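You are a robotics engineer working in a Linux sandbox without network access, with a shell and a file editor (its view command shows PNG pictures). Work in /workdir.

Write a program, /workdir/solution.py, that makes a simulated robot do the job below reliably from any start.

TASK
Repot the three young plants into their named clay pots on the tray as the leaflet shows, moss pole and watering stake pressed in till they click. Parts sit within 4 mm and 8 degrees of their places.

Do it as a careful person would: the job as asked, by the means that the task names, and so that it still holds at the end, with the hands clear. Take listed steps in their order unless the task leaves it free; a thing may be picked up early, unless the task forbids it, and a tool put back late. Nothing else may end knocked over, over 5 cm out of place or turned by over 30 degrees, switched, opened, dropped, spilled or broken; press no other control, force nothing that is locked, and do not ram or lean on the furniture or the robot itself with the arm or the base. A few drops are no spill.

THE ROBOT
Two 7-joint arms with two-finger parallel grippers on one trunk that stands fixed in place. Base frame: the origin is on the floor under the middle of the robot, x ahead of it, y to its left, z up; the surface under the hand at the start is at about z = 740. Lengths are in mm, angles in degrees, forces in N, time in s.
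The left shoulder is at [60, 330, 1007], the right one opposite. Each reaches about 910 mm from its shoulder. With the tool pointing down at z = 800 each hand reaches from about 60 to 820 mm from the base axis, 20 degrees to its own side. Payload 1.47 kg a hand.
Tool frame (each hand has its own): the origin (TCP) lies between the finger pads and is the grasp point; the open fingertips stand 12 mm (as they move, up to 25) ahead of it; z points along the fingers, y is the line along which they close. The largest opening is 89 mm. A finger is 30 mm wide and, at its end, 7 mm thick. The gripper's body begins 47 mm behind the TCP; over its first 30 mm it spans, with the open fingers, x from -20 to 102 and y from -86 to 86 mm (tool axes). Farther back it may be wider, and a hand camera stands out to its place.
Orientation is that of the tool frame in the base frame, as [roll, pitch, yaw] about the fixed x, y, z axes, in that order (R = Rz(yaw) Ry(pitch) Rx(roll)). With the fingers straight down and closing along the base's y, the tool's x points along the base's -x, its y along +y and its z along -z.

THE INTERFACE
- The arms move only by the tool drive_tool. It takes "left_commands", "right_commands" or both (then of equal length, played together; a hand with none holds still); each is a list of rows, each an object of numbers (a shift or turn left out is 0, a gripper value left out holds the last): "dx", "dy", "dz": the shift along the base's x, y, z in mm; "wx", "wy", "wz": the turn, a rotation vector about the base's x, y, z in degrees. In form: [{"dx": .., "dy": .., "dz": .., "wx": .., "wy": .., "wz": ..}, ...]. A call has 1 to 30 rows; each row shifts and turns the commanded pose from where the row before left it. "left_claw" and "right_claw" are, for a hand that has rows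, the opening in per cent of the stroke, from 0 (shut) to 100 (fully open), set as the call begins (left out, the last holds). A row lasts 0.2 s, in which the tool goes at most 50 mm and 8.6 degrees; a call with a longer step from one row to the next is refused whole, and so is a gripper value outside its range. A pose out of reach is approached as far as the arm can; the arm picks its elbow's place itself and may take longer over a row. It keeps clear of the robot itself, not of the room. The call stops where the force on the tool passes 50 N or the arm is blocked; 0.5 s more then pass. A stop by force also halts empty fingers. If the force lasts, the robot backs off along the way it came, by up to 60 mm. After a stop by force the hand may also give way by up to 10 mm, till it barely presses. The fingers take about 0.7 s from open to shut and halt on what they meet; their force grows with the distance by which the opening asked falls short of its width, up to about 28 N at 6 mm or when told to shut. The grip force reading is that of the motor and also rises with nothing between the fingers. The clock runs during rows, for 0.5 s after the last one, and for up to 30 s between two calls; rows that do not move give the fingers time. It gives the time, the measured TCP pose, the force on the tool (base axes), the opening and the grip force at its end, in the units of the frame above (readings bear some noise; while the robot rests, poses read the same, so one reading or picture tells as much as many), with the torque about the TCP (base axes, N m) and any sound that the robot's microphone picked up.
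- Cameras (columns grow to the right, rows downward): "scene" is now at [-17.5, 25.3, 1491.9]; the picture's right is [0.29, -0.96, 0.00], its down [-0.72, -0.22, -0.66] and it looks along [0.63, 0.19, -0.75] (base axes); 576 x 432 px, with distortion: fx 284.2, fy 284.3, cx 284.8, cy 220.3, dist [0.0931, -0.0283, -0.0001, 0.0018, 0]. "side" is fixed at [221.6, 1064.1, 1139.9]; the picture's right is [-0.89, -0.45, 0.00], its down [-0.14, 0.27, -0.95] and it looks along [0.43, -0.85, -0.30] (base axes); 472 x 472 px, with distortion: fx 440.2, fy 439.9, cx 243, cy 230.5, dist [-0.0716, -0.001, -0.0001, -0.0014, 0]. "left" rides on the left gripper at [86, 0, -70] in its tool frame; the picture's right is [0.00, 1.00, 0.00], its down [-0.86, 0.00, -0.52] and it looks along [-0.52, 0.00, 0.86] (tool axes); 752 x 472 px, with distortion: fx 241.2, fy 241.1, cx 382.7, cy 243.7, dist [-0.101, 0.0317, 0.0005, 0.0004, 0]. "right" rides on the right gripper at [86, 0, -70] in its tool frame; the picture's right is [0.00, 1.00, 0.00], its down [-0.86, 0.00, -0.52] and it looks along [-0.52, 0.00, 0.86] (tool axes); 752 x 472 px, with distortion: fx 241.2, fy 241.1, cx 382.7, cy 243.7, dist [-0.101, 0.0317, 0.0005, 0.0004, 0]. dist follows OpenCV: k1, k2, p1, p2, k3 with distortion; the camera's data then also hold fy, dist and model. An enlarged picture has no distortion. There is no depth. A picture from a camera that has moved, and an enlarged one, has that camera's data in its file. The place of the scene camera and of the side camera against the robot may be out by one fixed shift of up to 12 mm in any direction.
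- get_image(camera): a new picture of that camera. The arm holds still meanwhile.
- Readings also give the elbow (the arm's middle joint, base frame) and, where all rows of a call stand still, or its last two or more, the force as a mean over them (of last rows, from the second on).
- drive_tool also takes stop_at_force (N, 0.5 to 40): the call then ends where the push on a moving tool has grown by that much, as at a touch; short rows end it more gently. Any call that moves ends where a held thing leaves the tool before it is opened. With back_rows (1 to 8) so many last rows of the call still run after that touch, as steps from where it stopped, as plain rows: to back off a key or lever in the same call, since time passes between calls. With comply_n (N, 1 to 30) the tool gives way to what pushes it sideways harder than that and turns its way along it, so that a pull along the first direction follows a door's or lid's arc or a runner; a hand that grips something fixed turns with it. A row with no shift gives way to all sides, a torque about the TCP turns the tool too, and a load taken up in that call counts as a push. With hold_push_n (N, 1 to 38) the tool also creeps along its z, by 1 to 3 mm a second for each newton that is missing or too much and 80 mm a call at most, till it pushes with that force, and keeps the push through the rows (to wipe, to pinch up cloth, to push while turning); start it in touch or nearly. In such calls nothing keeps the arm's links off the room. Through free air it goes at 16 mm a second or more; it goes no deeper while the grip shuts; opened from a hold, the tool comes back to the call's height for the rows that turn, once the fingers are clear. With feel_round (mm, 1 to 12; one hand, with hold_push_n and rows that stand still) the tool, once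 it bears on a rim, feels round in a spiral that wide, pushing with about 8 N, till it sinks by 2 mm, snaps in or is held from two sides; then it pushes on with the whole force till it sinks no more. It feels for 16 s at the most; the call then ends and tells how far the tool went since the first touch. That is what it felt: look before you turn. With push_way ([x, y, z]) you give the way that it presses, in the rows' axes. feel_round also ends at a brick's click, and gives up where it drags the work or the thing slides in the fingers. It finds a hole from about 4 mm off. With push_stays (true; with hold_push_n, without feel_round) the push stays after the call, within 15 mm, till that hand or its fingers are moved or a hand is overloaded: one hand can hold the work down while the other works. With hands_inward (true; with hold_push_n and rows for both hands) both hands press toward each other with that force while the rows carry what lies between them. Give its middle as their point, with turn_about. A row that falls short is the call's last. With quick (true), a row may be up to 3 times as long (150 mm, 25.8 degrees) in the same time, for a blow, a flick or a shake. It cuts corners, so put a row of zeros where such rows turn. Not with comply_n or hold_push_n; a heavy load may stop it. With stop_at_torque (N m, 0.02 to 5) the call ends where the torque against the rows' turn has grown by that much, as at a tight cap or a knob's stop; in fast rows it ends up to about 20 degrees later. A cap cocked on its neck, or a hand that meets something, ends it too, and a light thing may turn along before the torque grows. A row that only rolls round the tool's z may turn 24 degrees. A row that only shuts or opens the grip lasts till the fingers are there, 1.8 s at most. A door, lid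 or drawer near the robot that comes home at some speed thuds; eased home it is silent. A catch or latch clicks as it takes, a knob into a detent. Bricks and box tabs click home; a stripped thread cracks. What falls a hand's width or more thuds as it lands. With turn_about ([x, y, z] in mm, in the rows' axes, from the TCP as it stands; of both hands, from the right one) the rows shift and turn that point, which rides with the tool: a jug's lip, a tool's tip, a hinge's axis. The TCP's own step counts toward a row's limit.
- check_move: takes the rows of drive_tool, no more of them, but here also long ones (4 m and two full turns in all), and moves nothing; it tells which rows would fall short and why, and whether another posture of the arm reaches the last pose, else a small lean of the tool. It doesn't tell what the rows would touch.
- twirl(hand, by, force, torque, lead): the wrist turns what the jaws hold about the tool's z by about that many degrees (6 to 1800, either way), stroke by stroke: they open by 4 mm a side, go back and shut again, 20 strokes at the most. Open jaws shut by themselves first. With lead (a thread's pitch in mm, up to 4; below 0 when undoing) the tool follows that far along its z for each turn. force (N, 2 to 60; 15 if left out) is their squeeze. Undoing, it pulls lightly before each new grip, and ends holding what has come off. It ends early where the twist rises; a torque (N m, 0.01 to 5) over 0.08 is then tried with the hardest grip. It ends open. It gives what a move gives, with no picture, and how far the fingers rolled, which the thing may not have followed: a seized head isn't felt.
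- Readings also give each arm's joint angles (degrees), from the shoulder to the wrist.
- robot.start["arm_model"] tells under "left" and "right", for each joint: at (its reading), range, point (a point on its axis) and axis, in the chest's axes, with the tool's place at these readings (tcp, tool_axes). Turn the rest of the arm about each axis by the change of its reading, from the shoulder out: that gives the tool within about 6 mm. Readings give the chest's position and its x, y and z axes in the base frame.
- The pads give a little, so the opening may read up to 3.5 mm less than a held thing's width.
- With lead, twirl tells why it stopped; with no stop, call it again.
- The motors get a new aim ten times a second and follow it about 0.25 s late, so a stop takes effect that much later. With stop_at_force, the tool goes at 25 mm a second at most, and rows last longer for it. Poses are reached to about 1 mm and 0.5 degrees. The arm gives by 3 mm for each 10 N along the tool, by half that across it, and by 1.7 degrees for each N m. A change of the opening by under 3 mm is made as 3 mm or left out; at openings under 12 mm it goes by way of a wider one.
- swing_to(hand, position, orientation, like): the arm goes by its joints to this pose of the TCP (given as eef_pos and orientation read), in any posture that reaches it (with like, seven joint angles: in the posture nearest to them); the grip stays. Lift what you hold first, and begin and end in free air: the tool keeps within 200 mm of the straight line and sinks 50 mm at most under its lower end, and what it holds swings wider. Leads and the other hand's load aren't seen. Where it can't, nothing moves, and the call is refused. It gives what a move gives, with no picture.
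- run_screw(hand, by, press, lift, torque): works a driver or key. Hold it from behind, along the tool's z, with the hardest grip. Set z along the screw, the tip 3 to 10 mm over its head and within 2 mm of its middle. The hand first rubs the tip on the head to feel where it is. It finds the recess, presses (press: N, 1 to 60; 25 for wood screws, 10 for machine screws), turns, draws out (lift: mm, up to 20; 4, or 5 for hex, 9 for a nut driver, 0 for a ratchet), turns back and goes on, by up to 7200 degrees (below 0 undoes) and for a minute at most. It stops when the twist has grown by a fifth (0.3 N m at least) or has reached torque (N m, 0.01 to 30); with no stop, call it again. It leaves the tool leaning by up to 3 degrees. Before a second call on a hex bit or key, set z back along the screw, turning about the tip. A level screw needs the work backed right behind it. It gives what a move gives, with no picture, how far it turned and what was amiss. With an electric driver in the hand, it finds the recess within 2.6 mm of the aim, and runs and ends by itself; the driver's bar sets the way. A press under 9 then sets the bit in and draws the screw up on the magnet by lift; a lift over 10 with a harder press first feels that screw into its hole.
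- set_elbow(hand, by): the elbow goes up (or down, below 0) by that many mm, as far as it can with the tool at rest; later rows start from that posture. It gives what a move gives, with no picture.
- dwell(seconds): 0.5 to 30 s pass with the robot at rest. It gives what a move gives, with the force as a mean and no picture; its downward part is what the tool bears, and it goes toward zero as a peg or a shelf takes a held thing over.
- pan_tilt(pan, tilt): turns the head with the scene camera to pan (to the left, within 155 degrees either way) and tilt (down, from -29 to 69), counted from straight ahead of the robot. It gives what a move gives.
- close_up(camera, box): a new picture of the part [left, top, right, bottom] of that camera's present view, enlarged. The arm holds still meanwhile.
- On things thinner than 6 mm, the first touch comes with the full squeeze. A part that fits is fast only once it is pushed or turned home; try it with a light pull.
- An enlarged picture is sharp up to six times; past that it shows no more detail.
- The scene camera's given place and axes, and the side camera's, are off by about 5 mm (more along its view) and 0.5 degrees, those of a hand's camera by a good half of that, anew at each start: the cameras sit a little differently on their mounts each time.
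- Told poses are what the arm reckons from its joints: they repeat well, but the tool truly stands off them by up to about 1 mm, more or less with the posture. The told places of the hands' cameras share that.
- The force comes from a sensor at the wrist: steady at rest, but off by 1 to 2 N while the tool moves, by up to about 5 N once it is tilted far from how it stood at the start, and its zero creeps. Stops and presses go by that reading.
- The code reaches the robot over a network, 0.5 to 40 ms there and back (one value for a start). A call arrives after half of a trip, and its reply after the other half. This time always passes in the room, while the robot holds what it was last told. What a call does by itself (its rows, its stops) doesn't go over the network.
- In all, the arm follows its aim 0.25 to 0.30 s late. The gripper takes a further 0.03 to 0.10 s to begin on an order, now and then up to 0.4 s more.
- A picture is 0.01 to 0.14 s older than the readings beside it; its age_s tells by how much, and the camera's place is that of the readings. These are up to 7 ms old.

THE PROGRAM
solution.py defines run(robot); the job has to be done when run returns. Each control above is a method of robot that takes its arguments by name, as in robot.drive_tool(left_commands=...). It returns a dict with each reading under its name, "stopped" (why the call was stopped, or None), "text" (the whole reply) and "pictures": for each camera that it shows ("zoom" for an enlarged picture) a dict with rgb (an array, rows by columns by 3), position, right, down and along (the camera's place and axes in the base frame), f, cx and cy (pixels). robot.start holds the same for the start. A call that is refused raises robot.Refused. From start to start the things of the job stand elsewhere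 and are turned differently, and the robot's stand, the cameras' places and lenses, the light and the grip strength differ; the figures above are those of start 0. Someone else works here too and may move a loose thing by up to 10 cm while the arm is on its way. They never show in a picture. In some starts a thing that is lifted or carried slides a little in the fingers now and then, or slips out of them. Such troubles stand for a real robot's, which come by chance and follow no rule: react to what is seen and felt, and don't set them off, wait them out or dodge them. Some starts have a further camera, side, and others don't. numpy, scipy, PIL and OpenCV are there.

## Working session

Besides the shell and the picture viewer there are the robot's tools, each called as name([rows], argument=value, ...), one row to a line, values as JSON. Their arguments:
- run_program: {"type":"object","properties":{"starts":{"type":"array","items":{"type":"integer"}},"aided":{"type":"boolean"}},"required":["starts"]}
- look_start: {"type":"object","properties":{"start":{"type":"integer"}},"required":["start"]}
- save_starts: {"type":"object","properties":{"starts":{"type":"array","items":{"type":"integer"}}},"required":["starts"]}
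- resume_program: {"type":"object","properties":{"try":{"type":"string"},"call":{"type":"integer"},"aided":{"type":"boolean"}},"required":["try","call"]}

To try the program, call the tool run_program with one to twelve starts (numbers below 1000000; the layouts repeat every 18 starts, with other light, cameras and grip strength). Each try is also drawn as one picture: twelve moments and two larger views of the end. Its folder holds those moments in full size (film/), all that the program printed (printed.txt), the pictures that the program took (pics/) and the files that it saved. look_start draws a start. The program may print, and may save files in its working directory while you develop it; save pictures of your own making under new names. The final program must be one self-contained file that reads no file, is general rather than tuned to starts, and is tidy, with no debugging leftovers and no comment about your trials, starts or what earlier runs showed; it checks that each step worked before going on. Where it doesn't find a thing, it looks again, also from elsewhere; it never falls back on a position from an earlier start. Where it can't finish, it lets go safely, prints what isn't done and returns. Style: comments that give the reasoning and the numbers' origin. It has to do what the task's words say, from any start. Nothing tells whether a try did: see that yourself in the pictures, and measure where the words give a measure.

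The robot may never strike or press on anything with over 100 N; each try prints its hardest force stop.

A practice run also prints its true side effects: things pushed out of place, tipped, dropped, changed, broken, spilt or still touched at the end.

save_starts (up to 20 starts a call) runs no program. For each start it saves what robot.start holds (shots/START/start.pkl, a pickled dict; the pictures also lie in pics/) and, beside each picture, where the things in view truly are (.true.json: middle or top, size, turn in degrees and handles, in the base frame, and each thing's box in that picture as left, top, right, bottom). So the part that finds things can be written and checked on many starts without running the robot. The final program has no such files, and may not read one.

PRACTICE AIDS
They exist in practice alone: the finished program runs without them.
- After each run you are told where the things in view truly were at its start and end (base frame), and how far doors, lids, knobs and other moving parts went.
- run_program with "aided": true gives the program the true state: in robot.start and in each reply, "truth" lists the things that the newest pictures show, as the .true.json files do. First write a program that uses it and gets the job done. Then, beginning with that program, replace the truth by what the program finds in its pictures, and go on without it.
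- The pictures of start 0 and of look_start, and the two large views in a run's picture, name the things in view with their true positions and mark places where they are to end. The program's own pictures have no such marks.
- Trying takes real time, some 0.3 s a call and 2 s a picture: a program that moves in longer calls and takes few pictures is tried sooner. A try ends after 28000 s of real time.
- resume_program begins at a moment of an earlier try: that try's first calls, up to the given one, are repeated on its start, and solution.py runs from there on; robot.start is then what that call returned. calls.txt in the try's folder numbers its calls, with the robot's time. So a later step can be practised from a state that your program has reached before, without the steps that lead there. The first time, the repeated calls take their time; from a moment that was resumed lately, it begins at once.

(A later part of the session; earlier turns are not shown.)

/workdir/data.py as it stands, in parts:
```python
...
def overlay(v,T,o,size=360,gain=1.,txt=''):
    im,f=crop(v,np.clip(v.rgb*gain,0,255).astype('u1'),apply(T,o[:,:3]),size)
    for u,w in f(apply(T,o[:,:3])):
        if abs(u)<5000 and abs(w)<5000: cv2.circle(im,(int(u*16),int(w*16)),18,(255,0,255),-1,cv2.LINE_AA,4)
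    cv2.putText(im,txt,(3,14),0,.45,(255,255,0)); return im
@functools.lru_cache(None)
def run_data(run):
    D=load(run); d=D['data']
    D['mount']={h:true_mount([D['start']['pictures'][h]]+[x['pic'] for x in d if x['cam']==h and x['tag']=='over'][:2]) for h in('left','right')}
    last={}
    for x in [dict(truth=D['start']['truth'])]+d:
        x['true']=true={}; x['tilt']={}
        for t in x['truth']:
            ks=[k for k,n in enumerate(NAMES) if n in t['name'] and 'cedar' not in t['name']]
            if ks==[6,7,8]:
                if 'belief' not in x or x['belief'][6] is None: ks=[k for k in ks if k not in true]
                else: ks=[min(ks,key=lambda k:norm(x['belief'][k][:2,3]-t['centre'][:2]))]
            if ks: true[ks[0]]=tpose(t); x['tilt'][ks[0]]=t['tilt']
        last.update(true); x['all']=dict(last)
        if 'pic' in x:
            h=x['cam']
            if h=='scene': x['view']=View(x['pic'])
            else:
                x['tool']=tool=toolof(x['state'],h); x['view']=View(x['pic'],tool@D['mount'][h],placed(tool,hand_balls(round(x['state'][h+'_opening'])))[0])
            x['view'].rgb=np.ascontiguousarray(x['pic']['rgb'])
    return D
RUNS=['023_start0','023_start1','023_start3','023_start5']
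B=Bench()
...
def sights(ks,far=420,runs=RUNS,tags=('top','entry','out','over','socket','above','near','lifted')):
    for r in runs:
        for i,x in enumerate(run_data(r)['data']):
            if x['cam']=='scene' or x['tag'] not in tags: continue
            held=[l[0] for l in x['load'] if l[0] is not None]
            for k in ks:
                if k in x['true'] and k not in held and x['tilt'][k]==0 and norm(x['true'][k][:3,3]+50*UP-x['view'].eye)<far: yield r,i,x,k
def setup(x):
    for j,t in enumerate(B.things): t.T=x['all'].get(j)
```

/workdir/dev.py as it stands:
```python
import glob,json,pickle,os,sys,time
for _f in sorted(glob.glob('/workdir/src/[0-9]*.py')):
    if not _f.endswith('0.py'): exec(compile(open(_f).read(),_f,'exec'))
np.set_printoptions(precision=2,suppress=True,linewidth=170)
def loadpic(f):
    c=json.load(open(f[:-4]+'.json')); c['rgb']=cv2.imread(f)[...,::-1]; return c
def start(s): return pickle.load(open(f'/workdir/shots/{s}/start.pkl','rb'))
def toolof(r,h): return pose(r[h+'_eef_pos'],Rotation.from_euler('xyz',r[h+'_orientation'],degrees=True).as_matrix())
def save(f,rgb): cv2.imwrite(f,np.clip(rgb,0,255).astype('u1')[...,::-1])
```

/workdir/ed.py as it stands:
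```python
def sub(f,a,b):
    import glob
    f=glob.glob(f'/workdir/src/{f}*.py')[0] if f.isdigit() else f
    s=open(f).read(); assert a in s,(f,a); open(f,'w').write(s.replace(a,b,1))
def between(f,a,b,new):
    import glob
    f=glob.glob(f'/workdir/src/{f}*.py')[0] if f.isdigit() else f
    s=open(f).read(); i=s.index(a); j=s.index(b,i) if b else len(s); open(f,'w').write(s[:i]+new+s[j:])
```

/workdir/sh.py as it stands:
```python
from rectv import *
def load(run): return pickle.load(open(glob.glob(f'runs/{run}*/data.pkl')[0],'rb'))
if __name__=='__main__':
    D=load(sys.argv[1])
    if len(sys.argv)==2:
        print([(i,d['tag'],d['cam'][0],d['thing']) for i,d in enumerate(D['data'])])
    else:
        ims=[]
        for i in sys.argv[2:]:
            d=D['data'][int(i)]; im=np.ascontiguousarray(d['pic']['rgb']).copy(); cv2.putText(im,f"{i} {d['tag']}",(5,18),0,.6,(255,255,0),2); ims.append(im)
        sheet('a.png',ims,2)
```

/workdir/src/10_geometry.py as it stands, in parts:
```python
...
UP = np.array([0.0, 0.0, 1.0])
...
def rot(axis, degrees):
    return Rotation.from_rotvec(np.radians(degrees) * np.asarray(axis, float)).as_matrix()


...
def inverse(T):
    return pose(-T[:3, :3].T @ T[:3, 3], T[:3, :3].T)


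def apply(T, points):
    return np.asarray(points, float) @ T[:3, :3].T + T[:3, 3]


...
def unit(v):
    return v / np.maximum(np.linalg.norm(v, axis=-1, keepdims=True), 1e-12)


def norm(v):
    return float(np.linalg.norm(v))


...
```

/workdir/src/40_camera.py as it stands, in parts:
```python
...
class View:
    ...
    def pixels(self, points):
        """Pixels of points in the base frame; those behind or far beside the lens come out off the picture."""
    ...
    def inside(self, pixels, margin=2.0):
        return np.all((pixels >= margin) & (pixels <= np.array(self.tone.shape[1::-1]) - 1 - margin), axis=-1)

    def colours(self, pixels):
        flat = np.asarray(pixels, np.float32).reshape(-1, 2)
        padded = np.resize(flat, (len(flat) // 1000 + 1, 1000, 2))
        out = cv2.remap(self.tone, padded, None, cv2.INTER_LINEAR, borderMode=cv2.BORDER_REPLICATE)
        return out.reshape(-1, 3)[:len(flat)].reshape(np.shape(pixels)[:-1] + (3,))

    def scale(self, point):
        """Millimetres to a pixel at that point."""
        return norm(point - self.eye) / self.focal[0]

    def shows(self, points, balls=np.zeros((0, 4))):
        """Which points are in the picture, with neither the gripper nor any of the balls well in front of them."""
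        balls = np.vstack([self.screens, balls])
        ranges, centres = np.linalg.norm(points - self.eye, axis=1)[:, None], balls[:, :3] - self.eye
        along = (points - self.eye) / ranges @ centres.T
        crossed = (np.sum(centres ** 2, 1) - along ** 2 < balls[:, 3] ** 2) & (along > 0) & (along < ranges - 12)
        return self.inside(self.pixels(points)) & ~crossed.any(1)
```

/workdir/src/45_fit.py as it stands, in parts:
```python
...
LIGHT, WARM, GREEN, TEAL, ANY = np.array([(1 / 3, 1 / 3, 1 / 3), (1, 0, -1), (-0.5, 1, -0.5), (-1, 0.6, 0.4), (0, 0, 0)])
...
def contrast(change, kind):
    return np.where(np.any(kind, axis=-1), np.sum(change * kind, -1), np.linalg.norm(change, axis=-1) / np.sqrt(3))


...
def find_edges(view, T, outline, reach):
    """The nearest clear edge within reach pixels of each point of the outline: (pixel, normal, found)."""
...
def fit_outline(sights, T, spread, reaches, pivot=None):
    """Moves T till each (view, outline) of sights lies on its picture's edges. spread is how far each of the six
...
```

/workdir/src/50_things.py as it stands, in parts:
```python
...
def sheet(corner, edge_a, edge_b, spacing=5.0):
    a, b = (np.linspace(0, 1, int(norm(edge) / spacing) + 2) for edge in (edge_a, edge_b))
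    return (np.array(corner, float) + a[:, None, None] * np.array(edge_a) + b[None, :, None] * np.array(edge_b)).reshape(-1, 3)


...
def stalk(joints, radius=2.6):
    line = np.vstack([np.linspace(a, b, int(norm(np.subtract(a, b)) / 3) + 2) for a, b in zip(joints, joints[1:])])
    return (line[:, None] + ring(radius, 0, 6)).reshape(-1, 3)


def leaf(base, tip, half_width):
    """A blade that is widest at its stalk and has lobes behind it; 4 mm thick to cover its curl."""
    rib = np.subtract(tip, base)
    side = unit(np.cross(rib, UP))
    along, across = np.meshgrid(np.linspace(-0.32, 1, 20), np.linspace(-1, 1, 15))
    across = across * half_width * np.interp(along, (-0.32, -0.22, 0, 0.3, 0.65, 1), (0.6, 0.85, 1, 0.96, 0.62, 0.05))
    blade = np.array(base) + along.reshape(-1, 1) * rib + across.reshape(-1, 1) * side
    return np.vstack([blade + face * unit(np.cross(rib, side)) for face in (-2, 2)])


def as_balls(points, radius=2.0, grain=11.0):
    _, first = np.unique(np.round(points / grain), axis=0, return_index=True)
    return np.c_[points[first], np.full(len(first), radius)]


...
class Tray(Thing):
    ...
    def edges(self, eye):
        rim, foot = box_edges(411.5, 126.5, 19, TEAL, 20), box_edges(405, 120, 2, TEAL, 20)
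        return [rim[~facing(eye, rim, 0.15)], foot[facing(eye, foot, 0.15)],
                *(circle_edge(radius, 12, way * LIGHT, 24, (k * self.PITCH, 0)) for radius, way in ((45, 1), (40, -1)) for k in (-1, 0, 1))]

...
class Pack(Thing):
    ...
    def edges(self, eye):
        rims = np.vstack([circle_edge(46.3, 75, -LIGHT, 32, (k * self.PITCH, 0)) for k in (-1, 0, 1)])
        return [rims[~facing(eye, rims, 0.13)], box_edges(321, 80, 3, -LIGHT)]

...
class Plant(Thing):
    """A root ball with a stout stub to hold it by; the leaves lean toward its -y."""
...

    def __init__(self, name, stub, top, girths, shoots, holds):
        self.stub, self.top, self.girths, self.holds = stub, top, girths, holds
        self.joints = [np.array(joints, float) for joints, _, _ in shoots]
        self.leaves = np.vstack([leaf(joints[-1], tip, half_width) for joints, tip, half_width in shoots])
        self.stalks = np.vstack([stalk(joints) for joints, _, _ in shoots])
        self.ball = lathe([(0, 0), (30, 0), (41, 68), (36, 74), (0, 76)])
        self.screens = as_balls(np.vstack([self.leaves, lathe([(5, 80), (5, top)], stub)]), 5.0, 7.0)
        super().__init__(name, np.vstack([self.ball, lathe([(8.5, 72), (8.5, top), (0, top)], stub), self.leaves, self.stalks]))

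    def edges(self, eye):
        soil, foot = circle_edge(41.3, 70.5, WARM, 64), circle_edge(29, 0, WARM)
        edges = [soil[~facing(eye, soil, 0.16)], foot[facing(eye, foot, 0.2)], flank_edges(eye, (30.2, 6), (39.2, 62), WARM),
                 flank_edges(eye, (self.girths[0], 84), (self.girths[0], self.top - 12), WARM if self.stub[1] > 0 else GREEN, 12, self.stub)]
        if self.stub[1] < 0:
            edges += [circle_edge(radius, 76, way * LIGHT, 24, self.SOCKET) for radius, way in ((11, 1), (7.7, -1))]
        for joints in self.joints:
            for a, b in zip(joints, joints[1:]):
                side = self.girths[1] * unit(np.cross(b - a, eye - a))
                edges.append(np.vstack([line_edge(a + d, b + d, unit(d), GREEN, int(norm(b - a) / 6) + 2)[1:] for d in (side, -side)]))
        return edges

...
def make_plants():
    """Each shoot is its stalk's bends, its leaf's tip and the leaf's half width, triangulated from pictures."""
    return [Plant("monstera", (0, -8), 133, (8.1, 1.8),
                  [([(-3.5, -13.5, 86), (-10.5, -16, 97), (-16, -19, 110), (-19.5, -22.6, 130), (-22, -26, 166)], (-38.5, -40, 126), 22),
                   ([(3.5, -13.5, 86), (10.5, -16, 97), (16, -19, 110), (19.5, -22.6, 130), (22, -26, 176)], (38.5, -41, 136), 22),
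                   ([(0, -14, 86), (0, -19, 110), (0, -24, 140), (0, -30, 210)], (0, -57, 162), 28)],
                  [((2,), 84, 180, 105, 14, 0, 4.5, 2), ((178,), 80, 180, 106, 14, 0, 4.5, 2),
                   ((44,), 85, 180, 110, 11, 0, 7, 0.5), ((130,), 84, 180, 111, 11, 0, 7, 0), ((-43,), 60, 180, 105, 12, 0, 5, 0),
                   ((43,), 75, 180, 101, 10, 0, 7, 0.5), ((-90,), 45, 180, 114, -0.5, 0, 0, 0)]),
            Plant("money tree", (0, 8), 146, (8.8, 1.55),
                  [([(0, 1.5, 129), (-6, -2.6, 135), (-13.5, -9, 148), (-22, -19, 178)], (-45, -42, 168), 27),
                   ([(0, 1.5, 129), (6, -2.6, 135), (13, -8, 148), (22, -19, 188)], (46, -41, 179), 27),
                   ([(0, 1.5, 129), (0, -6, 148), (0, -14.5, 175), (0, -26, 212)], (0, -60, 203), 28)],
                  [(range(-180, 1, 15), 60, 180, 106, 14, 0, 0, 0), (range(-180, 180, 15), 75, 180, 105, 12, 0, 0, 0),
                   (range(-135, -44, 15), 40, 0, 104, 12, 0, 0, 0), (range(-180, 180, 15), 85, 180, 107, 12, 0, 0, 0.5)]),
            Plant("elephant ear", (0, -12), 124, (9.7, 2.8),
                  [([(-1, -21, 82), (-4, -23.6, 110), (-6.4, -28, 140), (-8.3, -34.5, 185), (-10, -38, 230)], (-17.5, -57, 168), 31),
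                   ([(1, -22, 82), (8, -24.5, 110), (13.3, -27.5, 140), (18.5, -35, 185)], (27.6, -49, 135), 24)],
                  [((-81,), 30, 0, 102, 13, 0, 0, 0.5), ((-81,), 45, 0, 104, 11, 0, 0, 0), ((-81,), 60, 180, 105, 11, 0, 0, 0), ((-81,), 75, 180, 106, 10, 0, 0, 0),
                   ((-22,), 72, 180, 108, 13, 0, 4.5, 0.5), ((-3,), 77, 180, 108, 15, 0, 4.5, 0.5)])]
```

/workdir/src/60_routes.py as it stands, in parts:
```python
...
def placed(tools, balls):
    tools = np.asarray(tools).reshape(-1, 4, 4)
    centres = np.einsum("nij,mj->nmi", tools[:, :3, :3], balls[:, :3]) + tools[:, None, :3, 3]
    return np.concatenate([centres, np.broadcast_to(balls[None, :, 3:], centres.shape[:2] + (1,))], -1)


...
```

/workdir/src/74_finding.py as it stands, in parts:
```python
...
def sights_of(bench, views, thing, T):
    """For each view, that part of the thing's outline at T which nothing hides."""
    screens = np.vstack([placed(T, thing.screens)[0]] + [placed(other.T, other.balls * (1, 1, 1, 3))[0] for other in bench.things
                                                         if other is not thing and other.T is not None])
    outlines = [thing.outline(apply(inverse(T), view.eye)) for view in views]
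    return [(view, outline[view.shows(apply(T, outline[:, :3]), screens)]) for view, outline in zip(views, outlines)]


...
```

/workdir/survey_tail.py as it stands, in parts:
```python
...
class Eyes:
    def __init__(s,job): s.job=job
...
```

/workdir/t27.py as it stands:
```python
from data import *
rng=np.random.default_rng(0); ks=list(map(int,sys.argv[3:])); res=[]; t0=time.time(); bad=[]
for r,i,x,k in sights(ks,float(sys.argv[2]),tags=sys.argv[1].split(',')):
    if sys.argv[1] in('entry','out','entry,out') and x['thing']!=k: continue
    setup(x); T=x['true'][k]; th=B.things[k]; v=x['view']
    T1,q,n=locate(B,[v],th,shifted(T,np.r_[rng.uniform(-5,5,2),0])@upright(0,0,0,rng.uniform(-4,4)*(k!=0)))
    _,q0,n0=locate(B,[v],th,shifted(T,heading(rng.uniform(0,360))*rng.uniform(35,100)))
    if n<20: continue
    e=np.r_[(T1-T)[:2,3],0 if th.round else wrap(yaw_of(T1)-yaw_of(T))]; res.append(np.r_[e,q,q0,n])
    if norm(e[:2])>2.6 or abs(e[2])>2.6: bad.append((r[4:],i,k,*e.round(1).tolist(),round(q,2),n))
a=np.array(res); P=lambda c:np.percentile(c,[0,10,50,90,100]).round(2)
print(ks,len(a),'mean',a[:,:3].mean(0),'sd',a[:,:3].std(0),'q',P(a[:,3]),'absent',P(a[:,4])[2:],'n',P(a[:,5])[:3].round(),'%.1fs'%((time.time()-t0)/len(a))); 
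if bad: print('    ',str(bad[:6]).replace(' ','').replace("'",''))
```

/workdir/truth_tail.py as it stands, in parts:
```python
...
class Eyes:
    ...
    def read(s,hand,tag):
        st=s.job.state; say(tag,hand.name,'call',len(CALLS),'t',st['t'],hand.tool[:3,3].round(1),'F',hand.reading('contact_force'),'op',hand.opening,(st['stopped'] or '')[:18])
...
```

View /workdir/a.png

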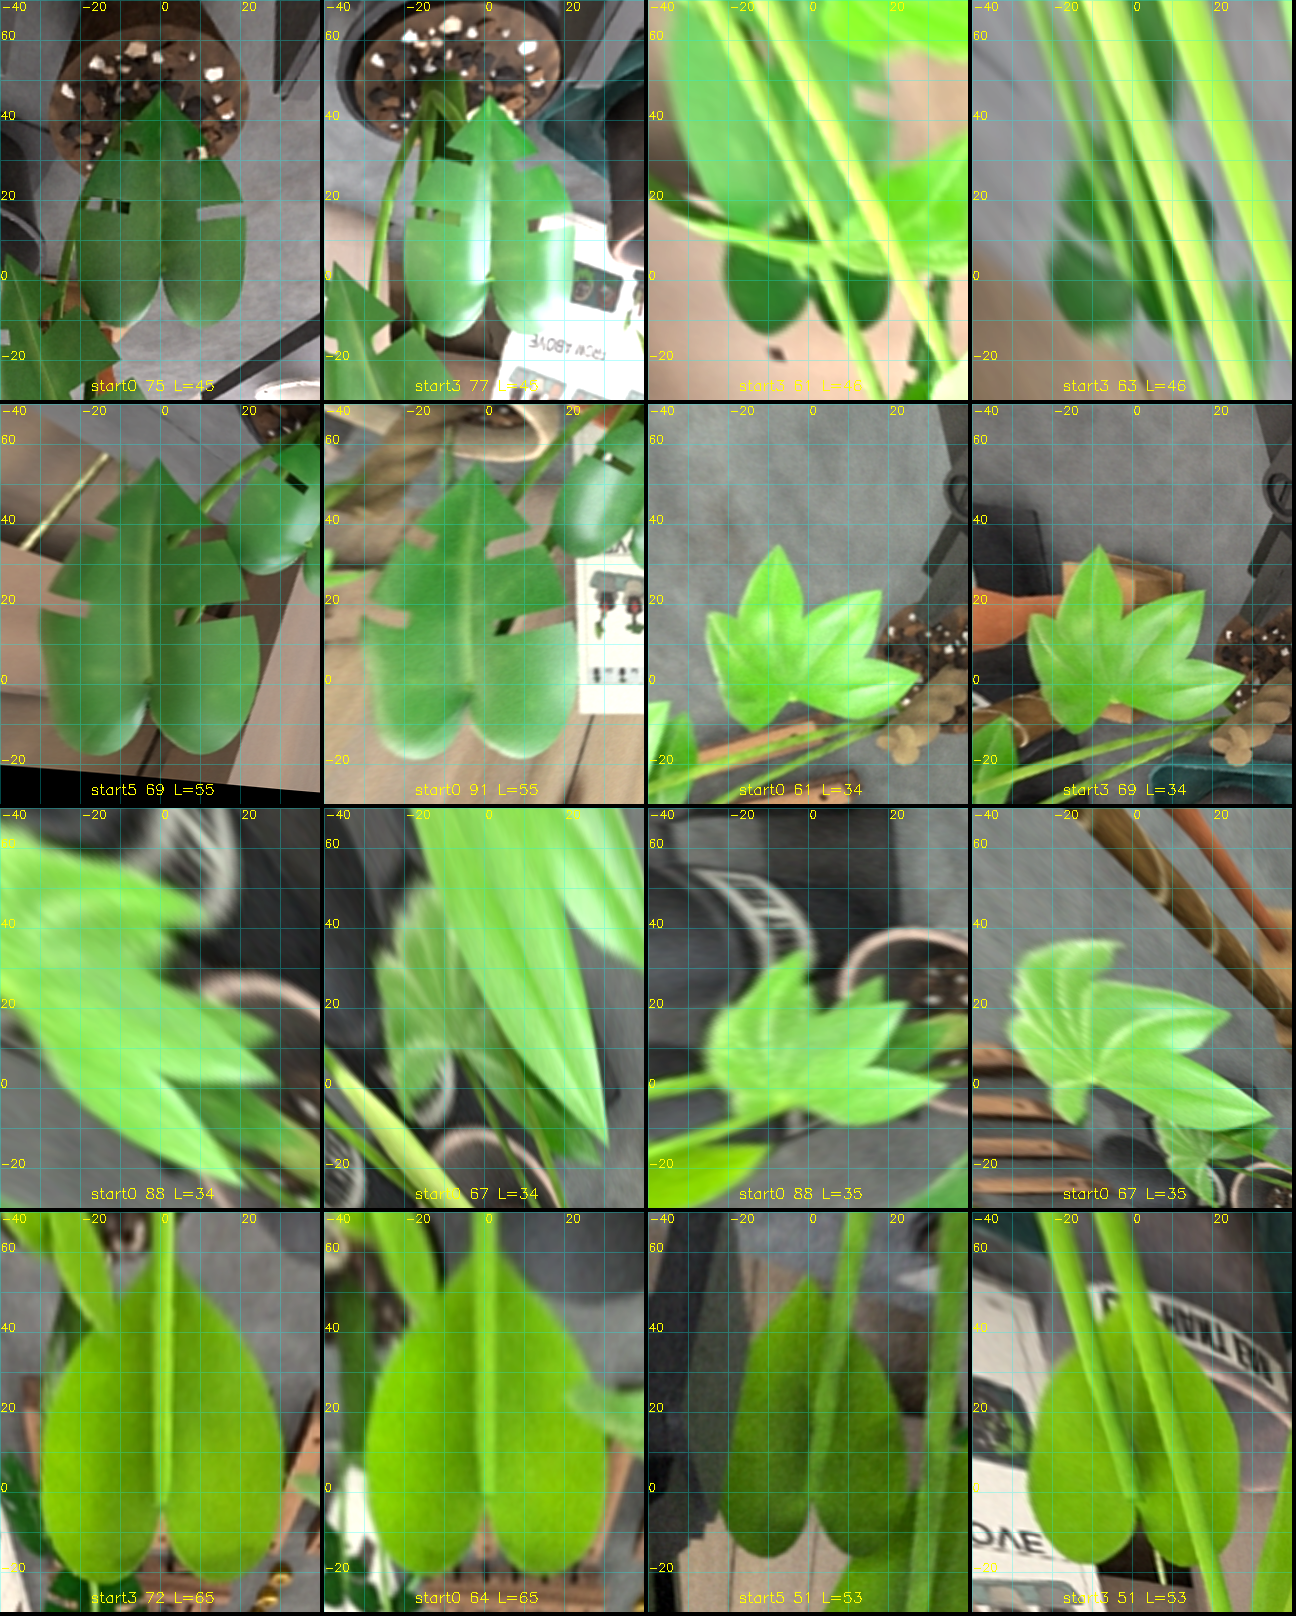

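```bash
cd /workdir && cat > t29.py <<'E'
from data import *
_P=Plant.__init__
def init(s,name,stub,top,girths,shoots,holds): s.shoots=shoots; _P(s,name,stub,top,girths,shoots,holds)
Plant.__init__=init
PL=make_plants(); k=int(sys.argv[1]); p=PL[k-9]
INIT={9:np.array([(-2,0.3),(-9,3),(-13,9),(-11,16),(-4,20.5),(5,22),(17,20.5),(31,13),(45,0)])/45,
 11:np.array([(-4,.5),(-14,3),(-21,10),(-22,16),(-17,24),(-8,29),(5,31),(20,28),(40,17),(65,0)])/65,
 10:np.array([(-1,0.3),(-5.5,9),(-5,18),(0,28),(5.5,21),(7,16),(14,21),(22,22),(21.5,14),(17,7),(26,5.5),(34,0)])/34}[k]
blade=np.c_[INIT,np.zeros(len(INIT))]
if k==10: blade[:,2]=-.28*(np.hypot(*INIT.T)**2-INIT[:,0])
ends=np.array([np.r_[j[-1],t] for j,t,_ in p.shoots],float)
def frame(e):
    rib=e[3:]-e[:3]; side=unit(np.cross(UP,rib)); return np.array([rib,norm(rib)*side,np.cross(rib,side)])
def outl(ends,blade):
    rows=[]
    for e in ends:
        F=frame(e)
        for w in(1,-1):
            c=e[:3]+blade*(1,w,1)@F; d=np.diff(c,axis=0); t=unit(d); o=w*np.cross(unit(F[2]),t)
            for s in(.25,.75): rows.append(np.c_[c[:-1]+s*d,t,o,np.tile(GREEN,(len(d),1))])
    return np.vstack(rows)
S=[(x,x['true'][k]) for r,i,x,kk in sights([k],300,tags=('top','entry','out','above','near','socket'))]
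print(len(S)); nl=len(ends); nb=len(blade)
z0=np.r_[ends.ravel(),blade[:-1].ravel()]; z=z0.copy()
un=lambda z:(z[:6*nl].reshape(-1,6),np.vstack([z[6*nl:].reshape(-1,3),[1,0,0]]))
Ts=[T for x,T in S]
for it,reach in enumerate((5,4,3,2.5,2,1.5,1.5,1.2)):
    o=outl(*un(z)); M=[]
    for n,(x,T0) in enumerate(S):
        v=x['view']; setup(x); T=Ts[n]
        scr=np.vstack([placed(q.T,q.balls*(1,1,1,3))[0] for j,q in enumerate(B.things) if j!=k and q.T is not None])
        ok=v.shows(apply(T,o[:,:3]),scr)
        if ok.sum()<15: continue
        if it>=2:
            own=sights_of(B,[v],B.things[k],T0)[0][1]
            Ts[n]=T=fit_outline([(v,np.vstack([o[ok],own]))],T0,(.5,.5,.3,.3,.3,.5),(1.5,))[0]
        size=v.scale(apply(T,o[ok,:3].mean(0))); tg,nm,f=find_edges(v,T,o[ok],int(np.clip(np.ceil(reach/size),2,60)))
        c=contrast(v.colours(tg-2*nm)-v.colours(tg+2*nm),GREEN); f&=c>.08
        idx=np.flatnonzero(ok)[f]; M.append((v,T,idx,tg[f],nm[f],np.linalg.norm(apply(T,o[idx,:3])-v.eye,axis=1)/241))
    def res(z):
        o=outl(*un(z))[:,:3]
        return np.r_[np.concatenate([np.sum((v.pixels(apply(T,o[i]))-tg)*nm,1)*sz/np.maximum(sz,.5) for v,T,i,tg,nm,sz in M]),(z-z0)*np.r_[[.5]*(6*nl),[25,25,10]*(nb-1)]]
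    r=least_squares(res,z,loss='cauchy',f_scale=max(reach*.6,.8),max_nfev=6,x_scale=np.r_[[1]*(6*nl),[.02]*(3*nb-3)]); z=r.x
    print(it,len(r.fun),np.median(abs(r.fun)).round(2),np.percentile(abs(r.fun),80).round(2))
e,b=un(z); print(e.round(1).tolist()); print([tuple(t) for t in (b*100).round().astype(int).tolist()])
o=outl(e,b); sel=np.argsort([norm(x['view'].eye-T[:3,3]-150*UP) for x,T in S]); sel=sel[np.linspace(0,len(sel)*.8,12).astype(int)]
sheet(f'a{k}.png',[overlay(S[n][0]['view'],Ts[n],o[S[n][0]['view'].inside(S[n][0]['view'].pixels(apply(Ts[n],o[:,:3])))],330) for n in sel if S[n][0]['view'].inside(S[n][0]['view'].pixels(apply(Ts[n],o[:,:3]))).sum()>5],4)
E
(python3 t29.py 9 > o9.txt 2>&1 &  python3 t29.py 10 > o10.txt 2>&1; wait; python3 t29.py 11 > o11.txt 2>&1); tail -n 5 o9.txt o10.txt o11.txt | cut -c1-300
```

```text
==> o9.txt <==
5 1268 0.55 1.43
6 1274 0.55 1.43
7 1268 0.55 1.39
[[-22.1, -26.8, 166.1, -40.1, -42.0, 126.1], [22.6, -27.2, 175.0, 39.9, -43.2, 135.4], [-0.1, -30.2, 211.4, -0.2, -58.2, 162.8]]
[(-4, 1, 5), (-20, 7, 2), (-29, 21, 2), (-21, 36, 4), (-8, 43, 3), (11, 46, 1), (36, 45, 4), (65, 32, 2), (100, 0, 0)]

==> o10.txt <==

==> o11.txt <==
5 933 0.6 1.43
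6 933 0.63 1.44
7 923 0.61 1.39
[[-10.8, -39.7, 229.8, -18.1, -57.8, 168.2], [18.0, -34.7, 184.4, 29.0, -48.6, 135.3]]
[(-6, 2, 0), (-19, 4, 2), (-30, 12, 1), (-35, 23, 1), (-24, 38, 1), (-13, 45, 0), (8, 48, -1), (31, 47, 1), (58, 35, 0), (100, 0, 0)]bash:  5649 Killed                     python3 t29.py 10 > o10.txt 2>&1
```

```bash
cd /workdir && free -g | head -2; python3 t29.py 10 2>&1 | tail -n 4 | cut -c1-300; python3 -c "
from rectv import *
sheet('a.png',[cv2.imread(f'a{k}.png')[:668,:,::-1] for k in (9,10,11)],1)"
```

```text
               total        used        free      shared  buff/cache   available
Mem:               3           0           3           0           0           3
6 1670 0.84 1.9
7 1620 0.8 1.77
[[-20.9, -17.6, 180.2, -43.7, -46.7, 170.5], [23.5, -18.0, 188.9, 46.4, -47.7, 182.4], [0.5, -25.0, 212.9, -0.2, -62.4, 205.0]]
[(-3, 1, 7), (-20, 29, 1), (-17, 53, -8), (3, 73, -18), (13, 61, -8), (19, 48, 2), (41, 59, -1), (61, 60, -7), (58, 36, 2), (48, 15, 9), (67, 8, 1), (100, 0, 0)]
```

View /workdir/a.png

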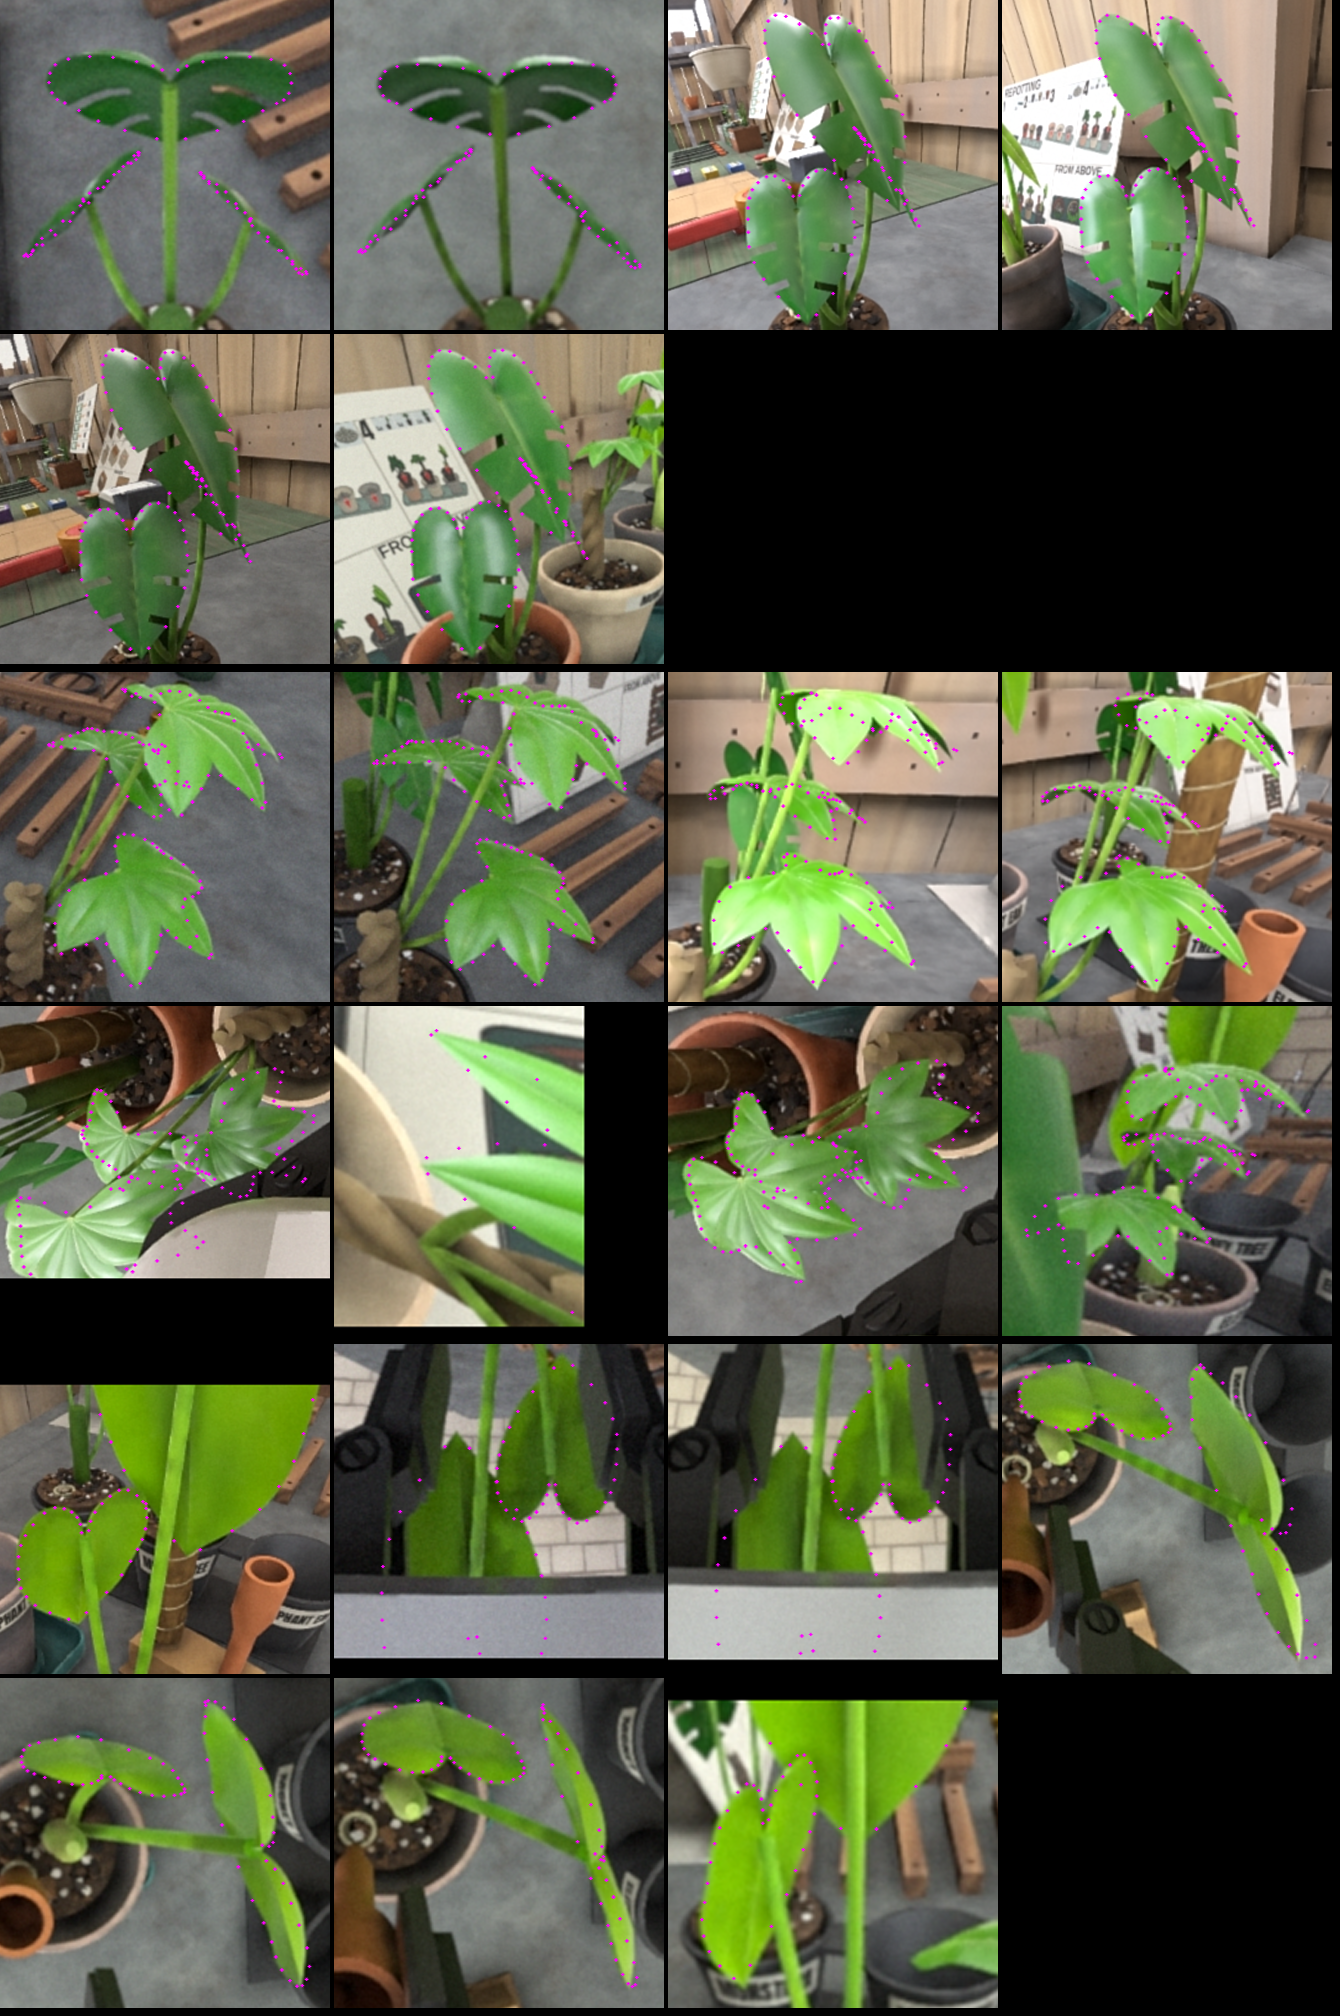

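```bash
cd /workdir && python3 - <<'E'
s=open('t29.py').read()
s=s.replace("ends=np.array([np.r_[j[-1],t] for j,t,_ in p.shoots],float)","""ends=np.array([np.r_[j[-1],t,0] for j,t,_ in p.shoots],float)
if k==10:
    ends[:,:6]=[[-22,-19,179,-43.7,-46.7,170.5],[22.5,-19,188.9,45,-47.7,181],[0,-26,212.5,0,-62.4,204]]
    blade=np.array([(-3,1,3),(-17,27,3),(-15,52,-6),(3,73,-18),(15,60,-6),(20,46,2),(41,59,-1),(61,60,-9),(58,36,2),(48,18,7),(72,13,4),(100,0,0)])/100""")
s=s.replace("rib=e[3:]-e[:3]; side=unit(np.cross(UP,rib));","rib=e[3:6]-e[:3]; side=rot(unit(rib),e[6])@unit(np.cross(UP,rib));")
s=s.replace("6*nl].reshape(-1,6)","7*nl].reshape(-1,7)").replace("6*nl","7*nl").replace("[.5]*(7*nl)","[.3,.3,.3,.3,.3,.3,.1]*nl").replace("(5,4,3,2.5,2,1.5,1.5,1.2)","(4,3,3,2.5,2.5,2,2,1.5,1.5,1.2)")
s=s.replace("        if ok.sum()<15","""        e_=apply(inverse(T),v.eye); ok&=abs(np.sum(np.cross(o[:,3:6],o[:,6:9])*unit(e_-o[:,:3]),1))>.35
        if ok.sum()<15""").replace("[k],300","[k],270")
open('t29.py','w').write(s)
E
for k in 9 11 10; do python3 t29.py $k 2>&1 | tail -n 3 | cut -c1-300; done; cp a10.png a.png
```

```text
9 716 0.39 0.96
[[-24.3, -29.6, 166.9, -41.0, -43.1, 127.3, -2.1], [22.0, -26.0, 176.0, 38.5, -41.0, 136.0, 0.0], [-2.1, -32.4, 211.1, -1.1, -59.2, 163.1, 1.9]]
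[(-4, 1, 5), (-21, 6, 3), (-30, 22, 1), (-21, 37, 3), (-8, 43, 2), (12, 46, 0), (35, 45, 4), (63, 32, 0), (100, 0, 0)]
9 426 0.44 1.27
[[-11.1, -40.0, 229.4, -18.8, -59.3, 168.0, 1.0], [18.0, -34.8, 184.5, 28.8, -48.8, 135.3, -0.6]]
[(-6, 2, 0), (-19, 4, 1), (-31, 13, 0), (-35, 23, 1), (-27, 38, 1), (-12, 45, 0), (8, 48, 0), (34, 46, 1), (60, 34, 0), (100, 0, 0)]
9 664 0.42 1.02
[[-20.8, -17.8, 180.0, -43.0, -47.1, 169.1, 3.2], [19.2, -18.1, 189.8, 41.3, -43.7, 182.7, -2.8], [-1.3, -27.2, 212.2, 0.3, -56.4, 204.6, -6.4]]
[(-2, 2, 7), (-22, 28, 1), (-16, 52, -13), (3, 72, -18), (16, 54, -6), (18, 45, 3), (30, 53, 1), (62, 58, -5), (58, 38, 5), (47, 20, 14), (74, 13, 8), (100, 0, 0)]
```

```bash
cd /workdir && cp -r src src_old2 && python3 - <<'E'
from ed import *
between('50','def leaf(base','def as_balls','''def leaf(base, tip, blade):
    """The two halves of a leaf's border, from its stalk to its tip. The blade gives one half in hundredths of the rib:
    along it, across it and out of its plane."""
    rib = np.subtract(tip, base)
    side = unit(np.cross(UP, rib))
    return [base + np.array(blade) / 100 @ np.array([rib, way * norm(rib) * side, np.cross(rib, side)]) for way in (1, -1)]


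def leaf_surface(half):
    border = np.vstack([np.linspace(a, b, 3, endpoint=False) for a, b in zip(half, half[1:])])
    rib = half[-1] - half[0]
    feet = half[0] + np.clip((border - half[0]) @ rib / (rib @ rib) - 0.1, 0, 1)[:, None] * rib
    return np.linspace(feet, border, 7).reshape(-1, 3)


def leaf_edges(half):
    """Two edge points on each side of the border. Outward is away from a point a little way along the rib."""
    runs = np.diff(half, axis=0)
    outward = np.cross(unit(runs), unit(np.cross(half[:-1] - half[0], runs).sum(0)))
    return np.vstack([np.c_[half[:-1] + share * runs, unit(runs), outward, np.tile(GREEN, (len(runs), 1))] for share in (0.25, 0.75)])


''')
sub('50','"""Two edge points on each side of the border. Outward is away from a point a little way along the rib."""\n    ','')
sub('50','def __init__(self, name, stub, top, girths, shoots, holds):','def __init__(self, name, stub, top, girths, blade, shoots, holds):')
between('50','        self.joints = [np.array','        self.ball =','''        self.joints = [np.array(joints, float) for joints, _ in shoots]
        halves = [half for joints, tip in shoots for half in leaf(joints[-1], tip, blade)]
        self.borders = np.vstack([leaf_edges(half) for half in halves])
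        self.leaves = np.vstack([leaf_surface(half) for half in halves])
        self.stalks = np.vstack([stalk(joints) for joints in self.joints])
''')
sub('50','''        if self.stub[1] < 0:
''','''        # A leaf that is seen edge-on shows its curl rather than its border.
        slant = np.sum(np.cross(self.borders[:, 3:6], self.borders[:, 6:9]) * unit(eye - self.borders[:, :3]), 1)
        edges.append(self.borders[np.abs(slant) > 0.25])
        if self.stub[1] < 0:
''')
sub('50','''(8.1, 1.8),
''','''(8.1, 1.8),
                  [(-4, 1, 5), (-20, 7, 2), (-29, 21, 2), (-21, 36, 4), (-8, 43, 3), (11, 46, 1), (36, 45, 4), (65, 32, 2), (100, 0, 0)],
''')
sub('50','(-22, -26, 166)], (-38.5, -40, 126), 22)','(-22.3, -27, 166)], (-40, -42.5, 126))')
sub('50','(22, -26, 176)], (38.5, -41, 136), 22)','(22.3, -27, 175.5)], (40, -42.5, 135.5))')
sub('50','(0, -30, 210)], (0, -57, 162), 28)','(0, -30.2, 211.4)], (0, -58.2, 162.8))')
sub('50','''(8.8, 1.55),
''','''(8.8, 1.55),
                  [(-3, 1, 7), (-21, 28, 1), (-16, 52, -9), (3, 72, -18), (15, 58, -7), (19, 46, 2), (38, 57, -1), (62, 59, -6),
                   (58, 37, 3), (48, 18, 10), (72, 12, 6), (100, 0, 0)],
''')
sub('50','(-22, -19, 178)], (-45, -42, 168), 27)','(-21.5, -18.5, 179.5)], (-44, -46.8, 170.5))')
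sub('50','(22, -19, 188)], (46, -41, 179), 27)','(21.5, -18.5, 189.5)], (44, -46.8, 181))')
sub('50','(0, -26, 212)], (0, -60, 203), 28)','(0, -26, 212.5)], (0, -62.4, 204))')
sub('50','''(9.7, 2.8),
''','''(9.7, 2.8),
                  [(-6, 2, 0), (-19, 4, 2), (-30, 12, 1), (-35, 23, 1), (-25, 38, 1), (-13, 45, 0), (8, 48, 0), (32, 47, 1), (59, 35, 0), (100, 0, 0)],
''')
sub('50','(-10, -38, 230)], (-17.5, -57, 168), 31)','(-10.7, -39.5, 229.8)], (-18.1, -57.8, 168.2))')
sub('50','(18.5, -35, 185)], (27.6, -49, 135), 24)','(18.1, -34.8, 184.5)], (29, -48.6, 135.3))')
sub('50',"its stalk's bends, its leaf's tip and the leaf's half width, triangulated","its stalk's bends and its leaf's tip, triangulated")
s=open('data.py').read()
s=s.replace("x['view'].rgb=np.ascontiguousarray(x['pic']['rgb'])","x['view'].rgb=np.ascontiguousarray(x['pic']['rgb']); x['view'].tone=x['view'].tone if LIGHTMEM is None else None")
s=s.replace("RUNS=['023","LIGHTMEM=None\nRUNS=['023").replace("@functools.lru_cache(None)","@functools.lru_cache(1)")
open('data.py','w').write(s)
E
for k in 9 10 11; do python3 t27.py entry,out 420 $k 2>&1 | tail -3| cut -c1-400;  python3 t27.py top,socket,over 560 $k 2>&1 | tail -3| cut -c1-400; done
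```

```text
[9] 16 mean [-0.11  0.39 -0.43] sd [1.26 0.97 0.48] q [0.6  0.64 0.73 0.91 0.94] absent [0.14 0.21 0.25] n [ 87. 104. 178.] 0.4s
     [(start0,69,9,-3.3,-0.2,-0.4,0.6,114)]
[9] 33 mean [ 0.75  0.55 -0.04] sd [1.75 1.99 2.64] q [0.52 0.6  0.67 0.83 0.88] absent [0.13 0.25 0.43] n [ 69.  81. 151.] 0.3s
     [(start0,114,9,3.8,6.0,10.6,0.52,80),(start0,115,9,-1.1,-2.5,-1.2,0.63,83),(start3,32,9,4.6,-2.6,-0.3,0.81,141),(start3,44,9,4.8,-0.6,-2.2,0.68,148),(start3,114,9,1.8,-3.5,-3.9,0.66,83),(start3,116,9,-1.7,3.0,0.7,0.64,109)]
[10] 12 mean [ 0.68 -0.05 -0.05] sd [0.41 0.91 0.64] q [0.6  0.63 0.74 0.8  0.84] absent [0.08 0.17 0.21] n [149. 150. 180.] 0.4s
[10] 39 mean [0.94 0.37 0.39] sd [1.43 2.06 2.48] q [0.47 0.51 0.62 0.8  0.86] absent [0.09 0.26 0.33] n [ 32.  36. 183.] 0.2s
     [(start0,7,10,2.8,2.4,-1.8,0.66,204),(start0,114,10,0.1,-2.6,-1.3,0.6,116),(start0,116,10,0.2,-2.2,9.2,0.56,34),(start3,32,10,5.1,-0.7,4.9,0.61,32),(start3,44,10,-0.1,1.3,3.4,0.63,138),(start3,52,10,2.2,-4.2,-1.3,0.77,226)]
[11] 8 mean [ 0.6  -0.32 -0.28] sd [0.84 0.61 0.21] q [0.74 0.75 0.82 0.9  0.94] absent [0.13 0.21 0.25] n [142. 148. 214.] 0.6s
[11] 37 mean [ 0.45  0.64 -0.56] sd [1.52 1.56 1.23] q [0.58 0.68 0.8  0.89 0.94] absent [0.14 0.26 0.37] n [ 42.  61. 191.] 0.2s
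     [(start0,32,11,-2.4,-0.3,-4.2,0.86,49),(start0,84,11,-1.8,5.7,-1.6,0.76,122),(start0,116,11,1.0,1.0,-2.8,0.76,67),(start3,60,11,-1.9,3.0,1.4,0.74,181),(start3,76,11,-3.2,2.6,-0.3,0.71,42),(start3,94,11,2.6,0.3,-0.2,0.63,201)]
```

```bash
cd /workdir && cat >> data.py <<'E'
def survey_data(run):
    D=run_data(run); d=D['data']; D['over']=[x['view'] for x in d if x['tag']=='over'][:3]
    D['true']=[x for x in d if x['tag']=='over'][:3][-1]['all']; return D
SURV=['024_start%d'%n for n in range(18,27)]
E
python3 - <<'E'
from data import *
ims=[]
for r in SURV[:4]+SURV[6:8]:
    D=survey_data(r)
    ims.append(np.hstack([cv2.resize(v.rgb,None,fx=.66,fy=.66,interpolation=cv2.INTER_AREA) for v in D['over']]))
sheet('a.png',ims,1)
E
```

```text
(no output)
```

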